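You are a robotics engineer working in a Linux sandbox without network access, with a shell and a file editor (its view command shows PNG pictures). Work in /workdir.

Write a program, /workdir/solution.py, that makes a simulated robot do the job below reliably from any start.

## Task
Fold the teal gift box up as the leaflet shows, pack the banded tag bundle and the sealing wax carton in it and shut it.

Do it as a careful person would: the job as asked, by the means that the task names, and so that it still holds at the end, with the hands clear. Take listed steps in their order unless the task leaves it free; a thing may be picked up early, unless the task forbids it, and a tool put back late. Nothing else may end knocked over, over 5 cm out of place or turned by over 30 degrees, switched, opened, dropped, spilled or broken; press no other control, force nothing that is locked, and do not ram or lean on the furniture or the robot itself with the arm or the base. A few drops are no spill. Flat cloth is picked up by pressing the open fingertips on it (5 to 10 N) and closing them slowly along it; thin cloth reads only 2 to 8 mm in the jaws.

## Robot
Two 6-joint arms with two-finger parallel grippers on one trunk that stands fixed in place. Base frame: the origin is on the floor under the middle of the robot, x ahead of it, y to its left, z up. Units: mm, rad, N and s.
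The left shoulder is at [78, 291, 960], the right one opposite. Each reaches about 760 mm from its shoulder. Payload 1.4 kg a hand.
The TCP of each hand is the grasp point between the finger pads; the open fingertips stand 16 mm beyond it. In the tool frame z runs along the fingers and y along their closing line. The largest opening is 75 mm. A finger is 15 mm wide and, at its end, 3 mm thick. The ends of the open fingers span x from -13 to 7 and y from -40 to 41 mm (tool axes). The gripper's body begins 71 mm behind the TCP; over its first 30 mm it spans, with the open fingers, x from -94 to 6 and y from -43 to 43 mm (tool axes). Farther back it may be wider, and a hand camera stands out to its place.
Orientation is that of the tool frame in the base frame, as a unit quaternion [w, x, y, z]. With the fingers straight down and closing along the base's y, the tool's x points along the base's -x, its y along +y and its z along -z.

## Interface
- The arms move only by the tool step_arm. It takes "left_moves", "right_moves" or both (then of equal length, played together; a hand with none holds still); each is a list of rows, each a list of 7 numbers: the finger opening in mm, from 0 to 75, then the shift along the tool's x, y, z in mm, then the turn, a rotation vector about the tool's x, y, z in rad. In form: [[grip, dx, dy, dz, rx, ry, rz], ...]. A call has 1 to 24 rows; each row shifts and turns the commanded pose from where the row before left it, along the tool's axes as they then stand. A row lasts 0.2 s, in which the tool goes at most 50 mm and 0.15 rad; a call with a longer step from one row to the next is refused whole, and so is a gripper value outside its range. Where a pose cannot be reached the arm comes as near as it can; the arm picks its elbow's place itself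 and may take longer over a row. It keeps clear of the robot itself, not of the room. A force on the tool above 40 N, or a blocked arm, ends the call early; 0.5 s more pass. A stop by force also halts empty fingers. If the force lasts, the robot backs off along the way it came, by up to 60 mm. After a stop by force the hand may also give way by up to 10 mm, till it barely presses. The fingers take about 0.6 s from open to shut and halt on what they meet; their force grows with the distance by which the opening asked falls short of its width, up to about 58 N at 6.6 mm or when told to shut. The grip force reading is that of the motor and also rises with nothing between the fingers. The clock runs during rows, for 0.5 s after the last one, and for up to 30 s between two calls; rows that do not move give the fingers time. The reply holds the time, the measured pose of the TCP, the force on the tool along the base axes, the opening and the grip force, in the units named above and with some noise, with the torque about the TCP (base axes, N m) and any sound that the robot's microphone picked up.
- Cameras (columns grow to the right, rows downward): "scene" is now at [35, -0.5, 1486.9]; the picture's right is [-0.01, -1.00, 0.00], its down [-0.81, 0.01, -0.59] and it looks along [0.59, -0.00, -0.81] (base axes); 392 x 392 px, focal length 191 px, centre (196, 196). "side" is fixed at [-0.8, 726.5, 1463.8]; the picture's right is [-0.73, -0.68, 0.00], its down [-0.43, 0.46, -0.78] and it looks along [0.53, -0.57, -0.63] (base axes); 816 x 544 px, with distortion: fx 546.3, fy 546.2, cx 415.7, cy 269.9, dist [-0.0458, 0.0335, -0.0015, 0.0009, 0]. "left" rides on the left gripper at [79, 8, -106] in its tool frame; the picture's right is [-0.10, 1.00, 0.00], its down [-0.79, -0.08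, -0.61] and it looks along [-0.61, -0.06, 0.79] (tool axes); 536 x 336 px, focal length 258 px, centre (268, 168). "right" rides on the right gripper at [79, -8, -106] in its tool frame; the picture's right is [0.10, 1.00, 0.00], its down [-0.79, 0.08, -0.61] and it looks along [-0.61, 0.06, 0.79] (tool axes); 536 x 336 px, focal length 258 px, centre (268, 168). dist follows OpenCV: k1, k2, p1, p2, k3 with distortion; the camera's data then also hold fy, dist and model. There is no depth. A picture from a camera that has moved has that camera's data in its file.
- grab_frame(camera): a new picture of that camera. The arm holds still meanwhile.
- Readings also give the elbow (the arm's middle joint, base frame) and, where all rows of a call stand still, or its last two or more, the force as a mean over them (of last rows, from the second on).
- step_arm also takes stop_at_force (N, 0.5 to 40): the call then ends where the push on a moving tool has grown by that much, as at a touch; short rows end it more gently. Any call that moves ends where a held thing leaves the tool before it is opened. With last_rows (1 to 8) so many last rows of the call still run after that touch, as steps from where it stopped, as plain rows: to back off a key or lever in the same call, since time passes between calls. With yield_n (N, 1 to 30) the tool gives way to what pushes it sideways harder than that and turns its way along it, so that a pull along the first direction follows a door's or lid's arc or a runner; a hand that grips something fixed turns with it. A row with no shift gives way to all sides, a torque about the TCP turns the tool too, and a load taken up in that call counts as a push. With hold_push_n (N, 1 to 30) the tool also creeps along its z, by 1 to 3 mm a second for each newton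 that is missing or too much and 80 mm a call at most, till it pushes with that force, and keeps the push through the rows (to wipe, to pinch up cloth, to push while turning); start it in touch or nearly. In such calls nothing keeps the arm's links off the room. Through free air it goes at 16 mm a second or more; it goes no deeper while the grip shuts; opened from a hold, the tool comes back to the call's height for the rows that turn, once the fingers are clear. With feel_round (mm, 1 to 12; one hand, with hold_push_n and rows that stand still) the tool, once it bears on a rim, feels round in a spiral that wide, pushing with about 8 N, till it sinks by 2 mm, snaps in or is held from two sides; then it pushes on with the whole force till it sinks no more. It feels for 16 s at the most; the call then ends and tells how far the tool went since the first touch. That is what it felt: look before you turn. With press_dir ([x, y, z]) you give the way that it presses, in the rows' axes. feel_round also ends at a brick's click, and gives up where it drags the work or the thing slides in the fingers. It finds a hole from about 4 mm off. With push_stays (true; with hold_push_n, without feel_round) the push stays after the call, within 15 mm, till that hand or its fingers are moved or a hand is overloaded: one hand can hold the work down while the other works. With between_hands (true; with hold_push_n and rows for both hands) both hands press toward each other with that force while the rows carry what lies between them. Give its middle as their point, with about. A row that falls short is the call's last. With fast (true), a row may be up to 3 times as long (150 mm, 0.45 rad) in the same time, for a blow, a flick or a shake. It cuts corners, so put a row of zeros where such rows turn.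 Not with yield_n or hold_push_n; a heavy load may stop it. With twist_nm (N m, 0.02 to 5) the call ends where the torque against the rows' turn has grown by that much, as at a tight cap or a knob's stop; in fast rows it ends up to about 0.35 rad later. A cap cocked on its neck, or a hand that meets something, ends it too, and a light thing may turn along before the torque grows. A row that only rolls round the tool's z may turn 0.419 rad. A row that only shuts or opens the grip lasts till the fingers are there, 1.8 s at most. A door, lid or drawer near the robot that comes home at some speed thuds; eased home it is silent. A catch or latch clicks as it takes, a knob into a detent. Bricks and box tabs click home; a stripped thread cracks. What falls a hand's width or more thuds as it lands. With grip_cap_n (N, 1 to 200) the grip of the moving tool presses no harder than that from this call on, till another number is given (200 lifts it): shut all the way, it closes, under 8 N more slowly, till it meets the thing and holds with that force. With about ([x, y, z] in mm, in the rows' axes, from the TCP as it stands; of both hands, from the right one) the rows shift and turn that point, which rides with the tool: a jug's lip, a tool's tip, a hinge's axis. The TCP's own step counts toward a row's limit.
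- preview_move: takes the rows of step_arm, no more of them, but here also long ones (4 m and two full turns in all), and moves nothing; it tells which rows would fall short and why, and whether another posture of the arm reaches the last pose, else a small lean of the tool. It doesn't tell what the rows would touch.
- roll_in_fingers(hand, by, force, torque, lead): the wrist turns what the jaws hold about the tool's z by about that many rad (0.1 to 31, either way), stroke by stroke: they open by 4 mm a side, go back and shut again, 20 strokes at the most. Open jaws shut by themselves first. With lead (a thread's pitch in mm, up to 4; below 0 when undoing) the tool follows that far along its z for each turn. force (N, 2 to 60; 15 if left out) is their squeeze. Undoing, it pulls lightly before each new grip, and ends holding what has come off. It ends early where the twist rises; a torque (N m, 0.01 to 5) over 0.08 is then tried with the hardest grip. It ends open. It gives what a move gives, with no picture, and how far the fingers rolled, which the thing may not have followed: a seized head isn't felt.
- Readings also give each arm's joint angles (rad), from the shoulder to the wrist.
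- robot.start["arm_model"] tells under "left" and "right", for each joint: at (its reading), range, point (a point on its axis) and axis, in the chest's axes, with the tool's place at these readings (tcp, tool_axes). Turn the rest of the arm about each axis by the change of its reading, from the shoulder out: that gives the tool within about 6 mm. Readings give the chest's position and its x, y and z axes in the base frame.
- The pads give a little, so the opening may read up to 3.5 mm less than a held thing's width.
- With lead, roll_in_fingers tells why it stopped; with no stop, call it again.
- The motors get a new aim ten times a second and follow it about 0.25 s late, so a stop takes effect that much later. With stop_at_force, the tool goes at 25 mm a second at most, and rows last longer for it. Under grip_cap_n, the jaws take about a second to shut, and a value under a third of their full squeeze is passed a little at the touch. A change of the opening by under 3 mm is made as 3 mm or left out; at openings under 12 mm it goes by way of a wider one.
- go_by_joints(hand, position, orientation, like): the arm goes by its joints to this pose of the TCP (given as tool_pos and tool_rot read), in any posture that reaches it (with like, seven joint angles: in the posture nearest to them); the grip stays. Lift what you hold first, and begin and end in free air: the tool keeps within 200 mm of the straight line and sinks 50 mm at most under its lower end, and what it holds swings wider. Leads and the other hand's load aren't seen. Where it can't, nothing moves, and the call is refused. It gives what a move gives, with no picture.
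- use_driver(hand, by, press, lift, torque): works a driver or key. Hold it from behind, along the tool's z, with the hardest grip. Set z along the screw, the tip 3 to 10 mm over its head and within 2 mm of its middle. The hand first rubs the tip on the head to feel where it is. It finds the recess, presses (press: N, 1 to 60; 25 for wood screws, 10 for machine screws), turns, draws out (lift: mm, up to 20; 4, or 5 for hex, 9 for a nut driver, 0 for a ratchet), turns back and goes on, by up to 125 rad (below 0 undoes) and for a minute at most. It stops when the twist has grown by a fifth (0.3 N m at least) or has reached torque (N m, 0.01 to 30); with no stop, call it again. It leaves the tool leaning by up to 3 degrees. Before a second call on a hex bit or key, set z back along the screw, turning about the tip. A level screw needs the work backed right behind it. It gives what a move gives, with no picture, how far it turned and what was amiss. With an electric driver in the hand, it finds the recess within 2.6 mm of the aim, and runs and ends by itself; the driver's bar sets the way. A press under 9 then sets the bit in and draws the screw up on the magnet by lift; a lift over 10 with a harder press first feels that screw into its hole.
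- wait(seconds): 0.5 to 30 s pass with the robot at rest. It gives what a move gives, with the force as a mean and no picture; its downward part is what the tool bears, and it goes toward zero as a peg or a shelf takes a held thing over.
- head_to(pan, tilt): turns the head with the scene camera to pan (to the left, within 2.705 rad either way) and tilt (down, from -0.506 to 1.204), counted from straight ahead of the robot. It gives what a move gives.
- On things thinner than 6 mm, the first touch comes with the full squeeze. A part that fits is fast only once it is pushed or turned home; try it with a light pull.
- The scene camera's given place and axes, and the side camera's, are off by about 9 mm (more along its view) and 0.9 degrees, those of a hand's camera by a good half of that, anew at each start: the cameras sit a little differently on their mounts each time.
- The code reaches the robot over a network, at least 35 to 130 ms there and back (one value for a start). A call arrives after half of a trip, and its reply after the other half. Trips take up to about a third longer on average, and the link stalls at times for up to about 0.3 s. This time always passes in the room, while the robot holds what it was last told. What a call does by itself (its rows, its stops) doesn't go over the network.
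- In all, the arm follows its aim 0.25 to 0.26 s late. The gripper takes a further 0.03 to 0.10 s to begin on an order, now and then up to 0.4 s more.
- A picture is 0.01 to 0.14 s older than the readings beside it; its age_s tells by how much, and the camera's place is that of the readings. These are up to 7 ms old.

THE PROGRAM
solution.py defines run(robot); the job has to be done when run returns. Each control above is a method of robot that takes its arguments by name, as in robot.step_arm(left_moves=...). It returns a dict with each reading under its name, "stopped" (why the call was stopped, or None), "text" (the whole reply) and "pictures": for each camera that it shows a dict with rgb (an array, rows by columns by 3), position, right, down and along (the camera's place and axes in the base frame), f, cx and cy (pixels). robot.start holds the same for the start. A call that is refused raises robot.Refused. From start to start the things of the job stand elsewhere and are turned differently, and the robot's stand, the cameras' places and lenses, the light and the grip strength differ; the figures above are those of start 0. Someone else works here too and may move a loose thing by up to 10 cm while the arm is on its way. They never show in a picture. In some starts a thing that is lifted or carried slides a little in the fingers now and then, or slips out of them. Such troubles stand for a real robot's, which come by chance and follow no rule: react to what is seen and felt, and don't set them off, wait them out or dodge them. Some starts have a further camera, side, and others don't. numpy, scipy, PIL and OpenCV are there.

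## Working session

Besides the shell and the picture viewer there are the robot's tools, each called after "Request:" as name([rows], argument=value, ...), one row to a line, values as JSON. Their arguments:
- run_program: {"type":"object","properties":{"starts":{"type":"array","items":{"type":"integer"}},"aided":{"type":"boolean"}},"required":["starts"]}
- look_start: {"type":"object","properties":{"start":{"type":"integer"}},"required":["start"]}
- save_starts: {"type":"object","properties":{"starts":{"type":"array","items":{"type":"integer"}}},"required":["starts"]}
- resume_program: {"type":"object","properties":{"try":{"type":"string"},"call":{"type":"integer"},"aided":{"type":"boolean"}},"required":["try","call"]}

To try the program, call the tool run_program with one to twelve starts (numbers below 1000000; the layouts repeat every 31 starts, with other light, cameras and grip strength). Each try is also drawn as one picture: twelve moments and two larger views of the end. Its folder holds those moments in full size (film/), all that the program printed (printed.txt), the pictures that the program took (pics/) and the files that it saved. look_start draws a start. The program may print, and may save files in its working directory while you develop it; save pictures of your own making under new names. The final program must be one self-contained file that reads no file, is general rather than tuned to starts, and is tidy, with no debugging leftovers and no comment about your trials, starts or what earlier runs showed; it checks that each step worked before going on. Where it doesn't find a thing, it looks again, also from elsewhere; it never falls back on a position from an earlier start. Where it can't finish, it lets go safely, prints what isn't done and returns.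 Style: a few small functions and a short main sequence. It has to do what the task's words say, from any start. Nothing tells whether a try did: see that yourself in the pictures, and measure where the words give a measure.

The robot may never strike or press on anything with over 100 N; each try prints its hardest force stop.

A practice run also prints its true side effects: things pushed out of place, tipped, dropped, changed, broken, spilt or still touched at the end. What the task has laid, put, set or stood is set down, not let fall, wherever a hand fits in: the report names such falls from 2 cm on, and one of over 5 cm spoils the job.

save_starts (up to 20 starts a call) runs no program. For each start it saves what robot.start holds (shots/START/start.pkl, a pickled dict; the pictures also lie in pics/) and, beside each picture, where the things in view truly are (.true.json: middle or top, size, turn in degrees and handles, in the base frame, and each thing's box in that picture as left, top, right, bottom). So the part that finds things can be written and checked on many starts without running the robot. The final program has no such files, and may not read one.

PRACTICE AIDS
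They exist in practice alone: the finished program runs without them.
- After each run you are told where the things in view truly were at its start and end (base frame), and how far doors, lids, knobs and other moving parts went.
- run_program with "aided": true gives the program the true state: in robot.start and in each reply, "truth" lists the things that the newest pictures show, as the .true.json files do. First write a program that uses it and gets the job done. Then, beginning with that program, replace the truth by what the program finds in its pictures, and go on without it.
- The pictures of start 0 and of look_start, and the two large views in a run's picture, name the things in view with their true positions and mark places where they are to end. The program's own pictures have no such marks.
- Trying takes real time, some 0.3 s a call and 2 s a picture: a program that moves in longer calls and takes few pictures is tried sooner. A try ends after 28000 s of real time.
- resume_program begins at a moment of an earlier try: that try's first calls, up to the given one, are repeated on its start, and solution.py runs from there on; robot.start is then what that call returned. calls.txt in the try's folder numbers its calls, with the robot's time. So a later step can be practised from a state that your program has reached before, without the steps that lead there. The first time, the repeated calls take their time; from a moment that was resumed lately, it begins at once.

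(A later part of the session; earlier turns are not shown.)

```bash
cd /workdir; wc -l src/*.py; cat src/f_plan.py src/g_fold.py
```

```text
   198 src/a_geo.py
    89 src/b_box.py
   335 src/c_see.py
   297 src/d_move.py
    99 src/e_find.py
   291 src/f_plan.py
   187 src/g_fold.py
   126 src/h_front.py
   194 src/i_pack.py
   163 src/j_shut.py
    85 src/k_main.py
  2064 total


# ---------------------------------------------------------------- choosing how to do a thing

PITCHES, FLIPS = (range(-30, 31, 10), .002), ((0, 1), 0)
BULK = 26           # so many of a hand's balls belong to its body and camera


class Move:
    """The ways in which a hand could do one thing, perhaps while the other makes the move `holder`.

    build(**option) gives the aims, stage by stage, from 'above' to 'free'. Each choice is a pair: its values
    and their cost per unit. The fingers may meet the panels in `touches`; `folds` tells for some stages which
    creases stand otherwise by their end. A way's score is the arm's room to its limits (rad) less the costs.
    """

    def __init__(self, rig, hand, build, touches=(), folds=(), holder=None, **choices):
        self.rig, self.hand, self.build, self.holder = rig, hand, build, holder
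        self.options = [dict(zip(choices, values)) for values in product(*[values for values, _ in choices.values()])]
        built = [build(**option) for option in self.options]
        self.tools, self.points, self.pushes, balls = (
            np.array([[get(aims[-1]) for aims in stages.values()] for stages in built])
            for get in (Aim.tool, lambda aim: aim.point, lambda aim: aim.push, lambda aim: aim.balls(True)))
        clear = (balls[:, :, :BULK, 2] - balls[:, :, :BULK, 3]).min((1, 2))
        for k, stage in enumerate(built[0]):
            frames = panel_frames({**rig.belief.angles(), **dict(folds).get(stage, {})})
            clear = np.min([clear, box_gap(balls[:, k, :BULK], frames) - 4, box_gap(balls[:, k, BULK:], frames, touches)], 0)
        self.costs = .012 * np.maximum(6 - clear, 0) + [sum(norm(option[key]) * choices[key][1] for key in option) for option in self.options]

    def asked(self, boxes):
        """The joint angles at the end of each stage, and those to ask for there."""
        q = self.rig.belief.joints(self.hand, boxes @ self.tools)
        return q, pushing(self.hand, q, self.points, turned(boxes, self.pushes))

    def scores(self, places):
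        """For each place of the box, the score of each option."""
        hand, boxes = self.hand, flat_pose(*places.T)[:, None, None]
        (q, asked), tools = self.asked(boxes), boxes @ self.tools
        tips = turned(tools, self.points) + tools[..., :3, 3]
        inside = np.minimum(*map(self.rig.table.inside, (tips, tips - turned(tools, self.points * (0, 2, 0)))))
        borne = np.where(self.pushes[..., 2] < -7, inside / 200 + .01, 1)
        room = np.min([joint_room(q), joint_room(asked), borne], 0).min(-1)
        far = np.maximum(norm((tips - SHOULDER[hand])[..., :2], axis=-1).max(-1) - 420, 0)
        costs = self.costs + .0002 * far + .004 * abs(q[..., 0, :] - self.rig.arms[hand].q).max(-1)
        hopeful = (room > -.05) & (costs < .3)
        room[hopeful] = np.minimum(room[hopeful], .05 + body_room(hand, arm_balls(hand, asked[hopeful], 75)).min(-1) / 200)
        return np.minimum(room, .14) - 4 * np.maximum(.04 - room, 0) - costs

    def spaces(self, place, numbers, stages=slice(None)):
        """The balls that the arm fills in the course of some options."""
        asked = self.asked(flat_pose(*place))[1][numbers][:, stages]
        return arm_balls(self.hand, asked, 60)[:, :, 7:].reshape(len(numbers), -1, 4).astype(np.float32)

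    def ways(self, places, tries=3):
        """For each place the best score, the option that has it, and the holder's option that keeps clear of that."""
        if not self.holder:
            return [(own.max(), own.argmax(), None) for own in self.scores(places)]
        found = []
        for place, own, other in zip(places, self.scores(places), self.holder.scores(places)):
            mine, theirs = np.argsort(-own)[:tries], np.argsort(-other)[:60]
            near = np.maximum(APART + 12 - gap(self.spaces(place, mine)[:, None], self.holder.spaces(place, theirs, [0, -2])), 0)
            both = .8 * np.minimum.outer(own[mine], other[theirs]) + .2 * np.maximum.outer(own[mine], other[theirs]) - .004 * near
            i, k = divmod(both.argmax(), len(theirs))
            found.append((both.max(), mine[i], theirs[k]))
        return found

    def fitness(self, places):
        return vec(*[way[0] for way in self.ways(places)])

    def choose(self):
        self.score, own, other = self.ways(self.rig.belief.place[None], 10)[0]
        self.settle_on(own)
        if self.holder:
            self.holder.settle_on(other)

    def settle_on(self, number):
        self.number, self.option, self.space = number, self.options[number], self.spaces(self.rig.belief.place, [number])[0]

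    def rebuild(self):
        self.aims = self.build(**self.option)

    def do(self, *stages, brace=0, meanwhile='hold', **options):
        """Runs some stages. The holder meets that share of their sideways push, and may go through a stage of its own."""
        ways = {self.hand: [aim for stage in stages for aim in self.aims[stage]]}
        if brace:
            holds = self.holder.aims[meanwhile][-(meanwhile == 'hold'):]
            ways[self.holder.hand] = [hold.but(push=hold.push - brace * aim.push * (1, 1, 0))
                                      for aim, hold in zip(ways[self.hand], holds + holds[-1:] * len(ways[self.hand]))]
        return self.rig.go(ways, **options)

    def insist(self, stage, most, brace=0):
        """Runs a stage aim by aim, pushing harder or softer, by `most` N at most, as the hand lags or leads; gives the last change."""
        aims, more = self.aims[stage], 0
        for aim in aims + aims[-1:] * 3:
            way = aim.push / (norm(aim.push) + 1e-6)
            self.aims['last'] = still(aim.but(push=aim.push + more * way), 1 + (aim is aims[-1]))
            self.do('last', brace=brace)
            slid = self.rig.off_aim(self.holder.hand, self.holder.aims['hold'][-1]) - self.holder.landed
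            lag = (slid - self.rig.off_aim(self.hand, aim)) @ way
            if aim is aims[-1] and (abs(lag) < 2.5 or abs(more) >= most):
                break
            more = np.clip(more + np.clip(.16 * lag, -2.5, 2.5), -most, most)
        return more * way

    def come(self):
        """Brings the hand above its work; tells whether it had far to go."""
        self.rebuild()
        rig, above = self.rig, self.aims['above'][0]
        far = rig.arms[self.hand].lost or abs(rig.belief.joints(self.hand, rig.belief.box() @ above.tool()) - rig.arms[self.hand].q).max() > .3
        if far:
            rig.travel(self.hand, above)
        return far

    def take_hold(self):
        if 'grip' in self.aims:
            self.do('above', 'down', grip_cap_n=200)
            self.do('grip', grip_cap_n=32)
            if not 1 < self.rig.arms[self.hand].width + 3.5 < 14:
                self.let_go()
                return False
            return self.do('hold')
        return self.do('above', 'down', 'hold')

    def let_go(self):
        return self.do('free', grip_cap_n=200) or self.do('free')

    def lag(self, stage):
        """How far the hand is from the end of a stage."""
        return norm(self.rig.off_aim(self.hand, self.aims[stage][-1]))

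    def begin(self, choose=True):
        """Brings the hand above its work and the holder into touch, and makes the aims from a fresh look."""
        holder = self.holder
        for _ in range(4):
            if choose:
                self.choose()
            if gap(self.rig.commanded_balls(OTHER[self.hand]), self.space) < APART + 4:
                self.rig.park(OTHER[self.hand])
            if self.come() or holder:
                self.do('above', grip_cap_n=200)
                if not sight(self.rig, self.hand, 2, 1):
                    continue
            if holder:
                holder.come()
                if not (holder.take_hold() and sight(self.rig, self.hand, 2, 1)):
                    continue
                holder.landed = self.rig.off_aim(holder.hand, holder.aims['hold'][-1])
            return self.rebuild()
        raise Trouble('the hands do not get to the box')


def across(origin, heading, along, pitch, flip):
    """A maker of aims for jaws that close along x, which runs from `origin` toward `heading`.

    `tilt` swings the fingertips toward +x. `finger` is -1 or 1 for the tip on that side, 0 for the middle.
    """
    frame, s, corner = flat_pose(*origin, heading, 0), -1 if flip else 1, 7.5 * abs(sin(pitch))

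    def at(x, z, tilt, width, finger=0, push=(0, 0), pace=40, grip=None):
        return Aim((x - corner * sin(tilt), along, z + corner * cos(tilt)), hand_axes(180 * flip, tilt, 0, pitch * s), width,
                   (0, finger * s * width / 2, TIP), (push[0], 0, push[1]), pace, grip).seen_from(frame)
    return at


def stroke(at, *lines):
    """Aims for the lower one of two leaning fingers, three from each line to the next.

    A line holds the fingertip's place (ahead and up), the hand's tilt, its opening, and its push ahead and down.
    """
    return [at(x, z, tilt, width, -1, (ahead, -down), grip=width * (width > 14))
            for a, b in zip(lines, lines[1:]) for x, z, tilt, width, ahead, down in np.linspace(a, b, 4)[1:]]


def touching(frames, name, spot, axes, width=0, point=FINGERTIPS, drop=0):
    """The aim at which a finger just touches a panel's outer face near a spot, and the way out from there."""
    back = np.maximum(-frames[name][:3, 2], (-1, -1, 1e-6))
    back /= norm(back)
    place = apply(frames[name], (*spot, 0))
    place[2] = max(place[2] - drop, 5)
    aim = Aim(place + 50 * back, axes, width, point)
    balls, out = aim.balls()[hand_balls(round(width))[:, 1] * point[1] >= 0], 50.
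    for _ in range(25):
        free = panel_gap(balls, frames, name)
        if free < .2 or out < -15:
            break
        out, balls = out - free, balls - free * np.r_[back, 0]
    return aim.but(place=place + out * back), back


def bearing(rig, hand, u, v):
    """The heading from a shoulder to a spot, in the box's frame."""
    x, y, _ = apply(inv(rig.belief.box()), SHOULDER[hand])
    return np.degrees(np.arctan2(v - y, u - x))


def press_move(rig, hand, spots, force, folds=()):
    """Shut fingers press on one of the spots, which are given best first."""
    def build(spot, roll, lean, toward):
        aim = Aim((*spots[spot], 4), hand_axes(heading + 90 + roll, lean, heading + toward), 0, push=(0, 0, -force))
        return dict(above=[aim.eased(0, 0, 72)], down=landing(aim)[:3], hold=landing(aim)[3:], free=[aim.eased(0, 0, 1), aim.eased(0, 0, 72)])
    heading = bearing(rig, hand, *spots[0])
    return Move(rig, hand, build, ('base',) if abs(spots[0][1]) < 80 else ('base', 'back', 'lid'), dict.fromkeys(('down', 'hold'), dict(folds)),
                spot=(range(len(spots)), .002), roll=((-80, -40, 0, 40, 80), 0), lean=((5, 20, 35, 48), .0006), toward=((-35, 0, 35), 0))


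def pinch_move(rig, hand, force, alongs, tilts=(), sides=(1, -1)):
    """The jaws take a side wall and press it down. With tilts for the hand to choose from, they set it upright."""
    def build(side, along, pitch, flip, tilt):
        at, angle = across((94 * side, 0), 90 - 90 * side, along * side, pitch, flip), rig.belief.angles()[SIDES[side]]
        x, tilt = 25 * cos(angle), tilt if tilts else (angle - 90) / 2
        shut, loose = at(0 if tilts else x, 25, tilt, 3, grip=0), at(x + .25 * max(tilt, 0), 25, tilt, 40, pace=25)
        return dict(above=[loose.shifted(0, 0, 50)], down=[loose], grip=still(shut, 6), hold=[shut.but(push=(0, 0, -force))],
                    free=[shut, loose, loose, loose.eased(0, 0, 50)])
    return Move(rig, hand, build, tuple(SIDES.values()), side=(sides, 0), along=alongs, pitch=PITCHES, flip=FLIPS,
                tilt=(tilts or (0,), .004))


# ---------------------------------------------------------------- moving the box to where the arms reach

SIDES = {1: 'far', -1: 'near'}


def standing(rig):
    return [side for side, name in SIDES.items() if rig.belief.angles()[name] > 60]


def table_room(rig, places):
    """By how much (mm) the box would have more room at each place than it needs from other things and the table's edge."""
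    frames, boxes = panel_frames(rig.belief.angles()), flat_pose(*places.T)
    shadow = [apply(frames[name], raised(rim[::4])) for name, rim in RIMS.items()]
    if rig.belief.angles()['front'] < 75:
        shadow.append(raised([(u, -190) for u in (-60, 0, 60)] + [(150, v) for v in (-130, -65, 0, 65, 130)]))
    inside = rig.table.inside(apply(boxes, raised([(-94, -87), (-94, 87), (0, 220)]))) + (15, 15, -35)
    return np.minimum(rig.table.room(apply(boxes, np.vstack(shadow))).min(1) - 12, inside.min(1))


def make_room(rig, needs, wishes=list, enough=.08):
    """Moves the box if the needed moves are hard where it lies, to where they, and the wished ones, are easier. Tells whether it did."""
    here = rig.belief.place.copy()
    room = table_room(rig, here[None])[0]
    if room > -6 and min(move.fitness(here[None])[0] for move in needs) > enough:
        return False
    shifts = product(range(-120, 121, 30), range(-200, 201, 40), range(-54, 55, 18) if standing(rig) else (0,))
    shifts = np.array(sorted(shifts, key=norm))
    fits = [table_room(rig, here + t * shifts) > min(room - 2, 0) * (t < 1) for t in (.33, .67, 1)]
    shifts = shifts[np.all(fits, 0) | ~shifts.any(1)]
    effort = abs(shifts) @ (.00005, .00005, .00015)
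    effort[0] = .01 * max(-room - 6, 0) - .015
    promise = np.min([move.scores(here + shifts).max(1) for move in needs], 0) - effort
    best = np.unique(np.r_[0, np.argsort(-promise)[:30]])
    places = here + shifts[best]
    value = np.min([move.fitness(places) for move in needs], 0) - effort[best]
    for move in wishes():
        value += .2 * np.clip(move.fitness(places), -.05, .1)
    movers = ([pinch_move(rig, hand, 0, ((0, -35, 35), .0003), sides=standing(rig)) for hand in HANDS] if standing(rig) else
              [press_move(rig, LEFT, [(0, 40), (-40, 40), (40, 40)], 7.5)])
    carried = np.hstack([mover.scores(places) for mover in movers])
    carried = np.minimum(carried, carried[0])
    value[1:] += np.minimum(carried[1:].max(1), 0)
    if value.argmax():
        which, number = divmod(carried[value.argmax()].argmax(), len(movers[0].options))
        movers[which].settle_on(number)
        rig.park(OTHER[movers[which].hand])
        for _ in range(3):
            shift_box(rig, movers[which], places[value.argmax()])
            if norm((rig.belief.place - places[value.argmax()])[:2]) < 22:
                break
    return value.argmax() > 0


def shift_box(rig, mover, goal):
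    """Slides the box over the table, by a side wall or under a pressing finger."""
    belief, hand = rig.belief, mover.hand
    mover.begin(choose=False)
    if not mover.take_hold():
        return
    start, hold, before = belief.place.copy(), mover.aims['hold'][-1], rig.tool(hand)
    held = hold.place + rig.off_aim(hand, hold)
    toward = np.r_[(goal - start)[:2], 0] / norm((goal - start)[:2] + 1e-6)
    carried = 1 if 'grip' in mover.aims else .69        # card under a pressing finger lags behind
    goal = start + (goal - start) / carried * (1, 1, 'grip' in mover.aims)
    drag = -.6 * hold.push[2] * toward
    way = [hold.seen_from(flat_pose(*(start + t * (goal - start)))) for t in (.05, .25, .5, .75, 1)]
    rig.go({hand: [aim.but(push=aim.push + drag, pace=18) for aim in way] + way[-1:]}, pose())
    D = rig.tool(hand) @ inv(before)
    belief.place[2] += np.degrees(np.arctan2(D[1, 0] - D[0, 1], D[0, 0] + D[1, 1])) * ('grip' in mover.aims)
    belief.place[:2] += carried * (apply(rig.tool(hand), hold.point) - apply(belief.box(), held))[:2]
    mover.let_go()
    if 'grip' in mover.aims:
        belief.expect(SIDES[mover.option['side']], 80, 3)
    sight(rig, hand, 8 / carried, 4 / carried)


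# ---------------------------------------------------------------- creasing panels with one hand

# The crease's middle, the heading outward, the panel's length, the angle to fold to, and the angle that has to stay.
FOLDS = {'far': ((94, 0), 0, 51.2, 150, 78), 'near': ((-94, 0), 180, 51.2, 150, 78),
         'top': ((0, -137.6), -90, 54.4, 162, 84), 'front': ((0, -86.6), -90, 58, 86, 11), 'flap': ((0, 300.6), 90, 42.4, 110, 55),
         'far wing': ((89.6, 235), 0, 42.9, 168, 87), 'near wing': ((-89.6, 235), 180, 42.9, 168, 87)}


DIP = -3.3          # the tilt at which both open fingertips should meet the table


def bent(rig, name):
    """How far a panel stands up; the two creases at the top of the front wall count as one."""
    angles = rig.belief.angles()
    return angles[name] + (angles['inner'] if name == 'top' else 0)


def expect_all(rig, angles, spread):
    for name, angle in angles.items():
        rig.belief.expect(name, angle, spread)


def expect_bent(rig, name, angle, spread):
    if name == 'top':
        expect_all(rig, {'top': angle / 2, 'inner': angle / 2}, 6 + .35 * angle)
        rig.belief.learn(lambda x: x[Belief.ANGLE + CREASES.index('top'):][:2].sum(), angle, spread)
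    else:
        rig.belief.expect(name, angle, spread)
    if name == 'front':
        rig.belief.loosen(('near', 'far', 'near front ear', 'far front ear', 'inner'), 4)


def lift_aims(at, angle, length, goal, tilt, dip):
    """One finger pins the card inside the crease, the other clamps the panel's edge, and the hand tips about the first."""
    edge = length * cos(angle) + HALF * sin(angle)
    inset = min((67 if angle < 12 else 69) - edge, 30)
    wide, grip = min(75, inset + edge + 9), inset * cos(tilt) + length * max(cos(goal - tilt), 0) + HALF

    def pinned(tilt, force, grip=grip, pace=40, width=inset + edge):
        return at(-inset, 2, tilt, width, -1, (0, -force), pace, grip)
    down = pinned(dip, 25, None, width=wide)
    return dict(above=[at(9 - inset, 70, 0, wide, -1)], land=[at(9 - inset, 28, dip, wide, -1), *landing(down)], level=still(down, 2),
                grip=still(pinned(dip + 1.2 * (angle > 12), 25), 6),
                fold=[pinned(dip + 3, 25), pinned(tilt, 25, pace=22), *still(pinned(tilt, 25), 3)],
                free=[pinned(tilt, 22, 75), pinned(tilt - 5, 12, 75), at(-inset, 7, tilt - 10, 75, -1), at(-inset - 4, 70, 5, 75, -1)])


def overfold_aims(at, angle, length, goal):
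    """One finger pins the card far inside the crease; the other draws the standing panel over, its tip on an arc."""
    inset = min(max(52, length + 3), 68 - length * cos(angle) - HALF * sin(angle))
    arc = [(inset + .58 * inset * cos(a) + HALF * sin(a), .58 * inset * sin(a) - HALF * cos(a) - HALF) for a in np.linspace(58, goal, 9)]
    arc = [(np.degrees(np.arctan2(z, x)), min(np.hypot(x, z), 75)) for x, z in arc]
    way = [tuple(np.array((3, 75)) * (1 - t) + np.array(arc[0]) * t) for t in (.33, .67)] + arc

    def pinned(tilt, width, force, pace=40):
        return at(-inset, 2, tilt, width, -1, (0, -force), pace, width - 1.5 * (force > 20 and width < 72))
    return dict(above=[at(-inset, 70, 3, 75, -1)], land=landing(pinned(3, 75, 20)),
                fold=[pinned(*step, 21 + i, 15) for i, step in enumerate(way[:7])],
                more=[pinned(*step, 27, 25) for step in way[7:]] + still(pinned(*way[-1], 27), 13),
                free=[pinned(*way[7], 18), pinned(*way[4], 10), pinned(15, 75, 4), at(-inset, 10, 10, 75, -1), at(-inset, 70, 5, 75, -1)])


def fold_move(rig, name, lifting=False):
    origin, heading, length, goal, _ = FOLDS[name]
    lifting = lifting or bent(rig, name) < 38 or name == 'front'

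    def build(along, pitch, flip, less, dip=DIP):
        at, angle = across(origin, heading, along, pitch, flip), bent(rig, name)
        return lift_aims(at, angle, length, goal, 44 - less, dip) if lifting else overfold_aims(at, angle, length, goal)
    slide = 35 if name in ('far', 'near', 'flap') else 15
    touches = [other for other in PANELS if name in lineage(other)] + [PANELS[name][0]]
    return Move(rig, LEFT, build, touches, along=((0, -slide, slide), .0004),
                pitch=(range(-20, 21, 10), .003) if bent(rig, name) < 12 else PITCHES, flip=FLIPS, less=((0, 8, 15) if lifting else (0,), .002))


def level(move, dip):
    """Tips the hand till the outer finger rests on the table too."""
    for _ in range(4):
        if dip != DIP:
            move.aims = move.build(**move.option, dip=dip)
            move.do('level')
        if move.rig.outer_share(move.hand, move.aims['level'][0]) > .1:
            return
        dip -= 1.2


def fold(rig, name, wishes=list):
    """Folds a panel again and again till it stays far enough up."""
    goal, enough = FOLDS[name][3:]
    misses, stiff = 0, name == 'top'        # it takes a hard lift at the corner to break both creases at the top
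    for cycle in range(12):
        before = bent(rig, name)
        if before > enough - 1.5 * misses * (before > enough - 8):
            return
        move = fold_move(rig, name, stiff and before < 62)
        stiff = stiff and before < 28
        make_room(rig, [move], wishes, .02 if cycle else .05)
        move.begin()
        done = move.do('above', 'land', grip_cap_n=200)
        if done and 'grip' in move.aims:
            if before < 28:
                level(move, DIP - misses % 3)
            squeeze = min(15 + 1.5 * misses, 19) if before < 28 else 26
            move.do('grip', grip_cap_n=squeeze - 2)
            done = move.do('fold', 'free', grip_cap_n=squeeze)
            expect_bent(rig, name, min(1.2 * before + 18, SET * goal), 9 if name == 'front' else 15)
        elif done:
            done = move.do('fold', 'more', 'free', grip_cap_n=45)
            expect_bent(rig, name, max(before, SET * goal), 12)
        if not done:
            rig.go({move.hand: [aim.eased() for aim in move.aims['free'][-2:]]}, grip_cap_n=200)
        sight(rig, move.hand, 7, 2.5)
        misses += bent(rig, name) < before + 4
    if bent(rig, name) < enough - 8:
        raise Trouble(f'the {name} crease does not stay folded')


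# ---------------------------------------------------------------- the ears

EARS = {'front': (RIGHT, -1, 138, 66), 'back': (LEFT, 1, 160, 84)}      # the hand, the sign of v, the angle to fold to, the angle that has to stay


def ear_aims(frames, name, rest, steps, axes):
    """The edge of one open finger swings the ear in; then the jaws squeeze it toward the side wall."""
    side, t = PANELS[name][0], EARS[name.split()[1]][1]
    s, push, squeeze = 1 if side == 'far' else -1, [], []
    outer = np.sign(axes[0, 1]) * s
    point, balls = (0, -outer * 31, TIP), hand_balls(62)[BULK:]
    finger = (balls[balls[:, 1] * outer < 0, :3] - point) @ axes.T
    finger = finger[finger[:, 2] < 22]
    for angle in steps:
        along, inward = t * frames[angle][name][:3, 1], frames[angle][name][:3, 2]
        lead = finger[(finger @ (inward - .3 * along)).argmax()]
        aim, back = touching(frames[angle], name, (118 * s, t * (83.3 + 45 - lead @ along)), axes, 62, point)
        if not push:
            push.append(aim.shifted(*12 * back))
        if angle <= max(110, rest):
            push.append(aim.but(push=-back * 1.3 * np.clip(1.5 * (angle - rest), 0, .65 * angle + 8) / 45, pace=15))
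            continue
        for _ in range(2):
            other = aim.balls()[BULK:][outer * hand_balls(round(aim.opening))[BULK:, 1] > 0]
            width = np.clip(aim.opening - panel_gap(other, frames[angle], side), 4, 62)
            aim = aim.but(opening=width, point=(0, -outer * width / 2, TIP), pace=15)
        squeeze.append(aim)
    return dict(above=[push[0].shifted(0, 0, 52)], down=push[:1], push=push[1:], squeeze=squeeze + still(squeeze[-1], 10),
                free=[aim.eased() for aim in (*squeeze[::-1], *push[:0:-1][:2])] + [push[-2].eased(0, 0, 55)])


def ear_move(rig, name):
    (hand, t, last, _), s = EARS[name.split()[1]], 1 if 'far' in name else -1

    @lru_cache(None)
    def swung(angles):
        rest = dict(angles)[name]
        steps = [rest] + [a for a in (25, 50, 70, 90, 110, 122, 135, 148) if rest + 5 < a < last - 4] + [last]
        return {a: panel_frames({**dict(angles), name: a}) for a in steps}, rest, steps

    def build(flip, yaw, lean, pitch):
        frames, rest, steps = swung(tuple(rig.belief.angles().items()))
        return ear_aims(frames, name, rest, steps, hand_axes(180 - 180 * flip + yaw, lean, yaw, pitch))
    holder = press_move(rig, OTHER[hand], [(0, -45 * t), (-40 * s, -45 * t), (-40 * s, 0)], 13)
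    return Move(rig, hand, build, (name, PANELS[name][0]), holder=holder, flip=((0, 1), .02 * (t < 0)), yaw=((0, -22, 22), .001),
                lean=((0, -10, 12), .002), pitch=((0, -15, 15, -30, 30), .0015))


def fold_ears(rig, names, wishes=list):
    for name in names:
        (_, _, last, enough), side, tried = EARS[name.split()[1]], PANELS[name][0], []
        for attempt in range(4):
            if rig.belief.angles()[name] > enough - 2 * attempt:
                break
            move = ear_move(rig, name)
            move.costs[tried] += .03
            make_room(rig, [move], wishes, .02 - .03 * attempt)
            move.begin()
            tried.append(move.number)
            move.do('above', 'down', 'push', 'squeeze', grip_cap_n=14)
            reached = move.lag('squeeze') < 10
            move.let_go()
            rig.belief.expect(name, SET * last if reached else rig.belief.angles()[name], 14 if reached else 25)
            rig.belief.expect(side, rig.belief.angles()[side], 3)
            move.holder.let_go()
            sight(rig, move.hand)
        if rig.belief.angles()[name] < enough - 10:
            raise Trouble(f'the {name} does not stay folded in')
```

```bash
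cd /workdir; cat src/h_front.py src/k_main.py
```

```text
# ---------------------------------------------------------------- the front wall

FRONT = ('front', 'top', 'inner')
LOCKED = {'near': 90, 'far': 90, 'near front ear': 90, 'far front ear': 90, 'front': 90, 'top': 86, 'inner': 94}

# Strokes of two open, leaning fingers, 0.6 s a line: the lower fingertip's place (inward from the front crease, and up),
# the hand's tilt, its opening, and its push inward and down.
RAISE = [(-88, -1, 54, 75, 0, 1), (-70, -1, 54, 75, .5, 1), (-52, -1, 54, 75, 1.5, 1), (-40, 6, 54, 75, 2, 0), (-28, 16, 52, 75, 2.5, -1),
         (-14, 24, 50, 75, 3.5, -1.5), (-1, 27, 48, 75, 5, -1)]
# The roll, in legs. The wall is let out a little while the hand bears down, so that the ears sink and don't slip away.
ROLL = [[(-18.6, 21, 48, 75, 0, 0), (-7.2, 24.2, 51, 75, 1.8, -1.6), (-.8, 25, 43, 75, 3.4, -2)],
        [(.6, 25, 36, 55, 5.3, -.4), (-.7, 21.4, 36, 46, 4, 2.8)],
        [(-10, 20, 41, 45, 1, 6.4), (-16, 20, 37, 41.5, 1.8, 8.3)],
        [(-14.3, 20, 28, 36, 2.7, 7.9), (-8.2, 19, 10.5, 34, 3.8, 6.2)],
        [(-3.4, 21, 3, 29, 5.5, 5.7), (1.3, 19.4, 2, 25, 5, 4.4), (-1.4, 14, 11.5, 0, 3.3, 4.2)],
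        [(-1.4, 19, 13, 0, 3, 4), (-1.4, 24.6, 2.5, 0, 3, 5), (-1.4, 19, -9, 0, 1.2, 4.8)]]


def front_move(rig, side, rolling=True):
    """The lower of two leaning fingers pushes the front wall up while a side wall is held upright.
    In the roll, the upper finger then turns the inner wall down over the ears."""
    def build(**option):
        at = across((0, -86.6), 90, **option)

        def stroke(*lines):
            return [at(x, z + HALF, tilt, width, -1, (inward, -down), grip=width * (width > 14))
                    for a, b in zip(lines, lines[1:]) for x, z, tilt, width, inward, down in np.linspace(a, b, 4)[1:]]
        above, ready = at(-86, 64, 52, 75, -1), (-39, 23, 48, 75, 0, 0)
        out = [at(-14, 24, 48, 75, -1, pace=20), at(-45, 26, 48, 75, -1), at(-76, 34, 52, 75, -1), above]
        if not rolling:
            swing = stroke((-92, 8, 54, 75, 0, 0), *RAISE)
            return dict(above=[above], near=[at(-96, 45, 54, 75, -1), at(-92, 8, 54, 75, -1, pace=20)], low=swing[:9],
                        swing=swing[9:] + still(swing[-1], 9), out=out)
        legs = {k: stroke(before[-1], *leg) for k, (before, leg) in enumerate(zip([[ready], *ROLL], ROLL))}
        return {'above': [above], 'near': [at(-78, 26, 50, 75, -1), at(*ready[:4], -1, pace=20)], **legs, 'out': out,
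                'free': [*still(at(3, 19, 0, 44), 2), at(3, 76, 0, 44)]}
    folds = {**dict.fromkeys(('above', 'near', 'low', 'out'), {'front': 45 if rolling else 15, 'top': 45, 'inner': 45}),
             **dict.fromkeys((0, 'swing'), {**LOCKED, 'top': 45, 'inner': 45}), **dict.fromkeys((1, 2, 3, 4, 5, 'free'), LOCKED)}
    return Move(rig, RIGHT, build, ('base', *FRONT), folds, pinch_move(rig, LEFT, 20, ((0, 20, 40), 0), (0,), [side]),
                along=((0, -12, 12), .001), pitch=(range(-40, 41, 10), .002), flip=FLIPS)


def click_move(rig, along=0):
    def build(flip, pitch, lean):
        aim = Aim((along, -83.3, 54 + 7.5 * abs(sin(pitch))), hand_axes(180 * flip, lean, 0, pitch), 36, push=(0, 0, -24), pace=8)
        return dict(above=[aim.eased(0, 0, 28)], press=landing(aim) + still(aim, 4),
                    harder=still(aim.but(push=(0, 0, -31)), 4), free=[aim.eased(), aim.eased(0, 0, 28)])
    return Move(rig, LEFT, build, CREASES, flip=FLIPS, pitch=PITCHES, lean=(range(-20, 21, 10), .004))


def see_front_open(rig, move):
    """Takes both hands off a front wall that has sprung back; the side that was held stays upright."""
    move.do('out', grip_cap_n=200) or move.do('out')
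    move.holder.let_go()
    held, other = (SIDES[move.holder.option['side'] * s] for s in (1, -1))
    expect_all(rig, {'near front ear': 79, 'far front ear': 79, held: 81}, 4)
    rig.belief.expect(other, 77, 6)
    rig.belief.expect('front', 49, 6)
    expect_bent(rig, 'top', 92, 8)
    sight(rig, RIGHT, 6, 3)


def raise_front(rig, side):
    """Stands the front wall up against the ears, so that its crease keeps it half up."""
    move = front_move(rig, side, False)
    move.begin()
    move.do('above', 'near', 'low', 'swing', brace=.7, grip_cap_n=200)
    see_front_open(rig, move)


def roll_over(rig, side):
    """Turns the inner wall down, steering the soft arm by where its lower fingertip has got to; tells whether the wall stays."""
    move, trim = front_move(rig, side), np.zeros(3)
    move.begin()
    move.do('above', 'near', grip_cap_n=32)
    for leg in range(len(ROLL)):
        end = move.aims[leg][-1]
        move.aims[leg] = [aim.shifted(*trim) for aim in move.aims[leg]]
        move.do(leg, brace=.7, grip_cap_n=32 if leg < len(ROLL) - 1 else 200)
        width = rig.arms[RIGHT].width
        off = rig.off_aim(RIGHT, end.but(point=(0, np.copysign(width / 2, end.point[1]), TIP))) * (0, 1, 1)
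        trim -= (0, .4, .55) * np.clip(off, -15, 15)
        if off[2] > 22 or leg == 4 and width > 31:
            break
    if not 6 < width < 14:
        move.aims['out'].insert(0, move.aims[leg][-1].eased().but(grip=min(width + 20, 75)))
        see_front_open(rig, move)
        return False
    move.let_go()
    move.holder.let_go()
    expect_all(rig, LOCKED, 4)
    sight(rig, RIGHT, 6, 3)
    return rig.belief.angles()['front'] > 78 and bent(rig, 'top') > 155


def click_home(rig):
    """Presses on the top of the front wall till both tabs have clicked into the base."""
    for attempt, along in enumerate((0, -45, 45)):
        if rig.heard.count('click') < 2:
            move = click_move(rig, along)
            move.begin()
            move.do('above', 'press', *['harder'] * (attempt > 0), 'free') or move.let_go()
            sight(rig, move.hand)
    return 'click' in rig.heard


def front_moves(rig):
    return [front_move(rig, side) for side in SIDES]


def lock_front(rig):
    """Each stroke tips the side that is not held outward, so the sides are held in turn."""
    rig.heard, side = '', 0
    for attempt in range(9):
        fold(rig, 'front', lambda: front_moves(rig))
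        make_room(rig, front_moves(rig), enough=.02 - .01 * attempt)
        side = -side or min(SIDES, key=lambda one: front_move(rig, one).fitness(rig.belief.place[None])[0])
        if not attempt or rig.belief.angles()['front'] < 37:
            raise_front(rig, side)
        elif roll_over(rig, side) and click_home(rig):
            expect_all(rig, LOCKED, 1)
            rig.belief.fixed = tuple(LOCKED)
            return
    raise Trouble("the inner wall does not lock")


# ---------------------------------------------------------------- the job

# Where each hand hovers to learn its own errors from the flat blank: u, v, height, roll.
VIEWS = {RIGHT: [(-40, -130, 110, 0), (30, -120, 70, 55), (-80, -90, 65, -55)],
         LEFT: [(-20, 60, 110, 0), (0, 210, 80, -50), (0, -60, 70, 50), (50, 20, 65, -65)]}


def view_move(rig, hand, u, v, height, roll):
    heading = bearing(rig, hand, u, v)

    def build(lean, nearer):
        return dict(above=[Aim((u - nearer * cos(heading), v - nearer * sin(heading), height), hand_axes(heading + 90 + roll, lean, heading), 75)])
    return Move(rig, hand, build, lean=(range(0, 46, 5), .001), nearer=((0, -40, 40, 80, 120), .0004))


def survey(rig):
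    rig.table = Table(rig, search(rig, (450, 170, 5), (190, 210, 54)))
    for hand, views in VIEWS.items():
        for view in views:
            view_move(rig, hand, *view).begin()
        rig.park(hand)
    picture = rig.picture('scene')
    rig.table = Table(rig, picture if rig.look('scene', picture) else search(rig, rig.belief.place.copy(), (112, 112, 36)))


def fold_sides(rig):
    first, second = sorted(SIDES.values(), key=lambda name: -fold_move(rig, name).fitness(rig.belief.place[None])[0])
    fold(rig, first, lambda: [fold_move(rig, second)])
    fold(rig, second, lambda: [*front_moves(rig), fold_move(rig, 'top')])
    fold(rig, first)


def fold_front(rig):
    ears = [name for name in CREASES if name.endswith(' ear')]
    make_room(rig, [ear_move(rig, name) for name in ears], lambda: [*front_moves(rig), fold_move(rig, 'top')], .03)
    fold_ears(rig, ears, lambda: [*front_moves(rig), fold_move(rig, 'top')])
    fold(rig, 'top', lambda: front_moves(rig))
    lock_front(rig)


def fold_lid(rig):
    names = ['flap', 'far wing', 'near wing', 'far wing']
    for i, name in enumerate(names):
        fold(rig, name, lambda: [fold_move(rig, later) for later in names[i + 1:3]])


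def pack_box(rig):
    pack(rig, lambda: lid_moves(rig))


def shut_box(rig):
    fold_lid(rig)
    fold_ears(rig, ['far back ear', 'near back ear'])
    make_room(rig, [lift_move(rig), *lid_moves(rig)], enough=.05)
    shut(rig)


def withdraw(rig):
    """Eases off, opens the jaws and takes both hands away."""
    for hand in HANDS:
        T = rig.tool(hand)
        here = Aim(apply(T, FINGERTIPS), T[:3, :3], min(rig.arms[hand].width + 15, 75))
        rig.go({hand: [here, here]}, pose(), grip_cap_n=200)
        rig.rise(hand, 110)
    rig.park(*HANDS)


STEPS = [('find the blank', survey), ('fold up the sides', fold_sides), ('fold in the ears and lock the front wall', fold_front),
         ("fold up the lid's wings and flap", fold_lid), ('pack the tag bundle and the wax carton', pack_box), ('shut the box', shut_box)]


def run(robot):
    rig = Rig(robot)
    for done, (_, step) in enumerate(STEPS):
        try:
            step(rig)
        except Exception as trouble:
            print(f'Stopped: {trouble}. Not done:', '; '.join(name for name, _ in STEPS[done:]) + '.')
            break
    else:
        print('The box is folded, packed and shut.')
    with suppress(Exception):
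        withdraw(rig)
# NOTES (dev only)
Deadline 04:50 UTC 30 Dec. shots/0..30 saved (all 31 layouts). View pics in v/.
```

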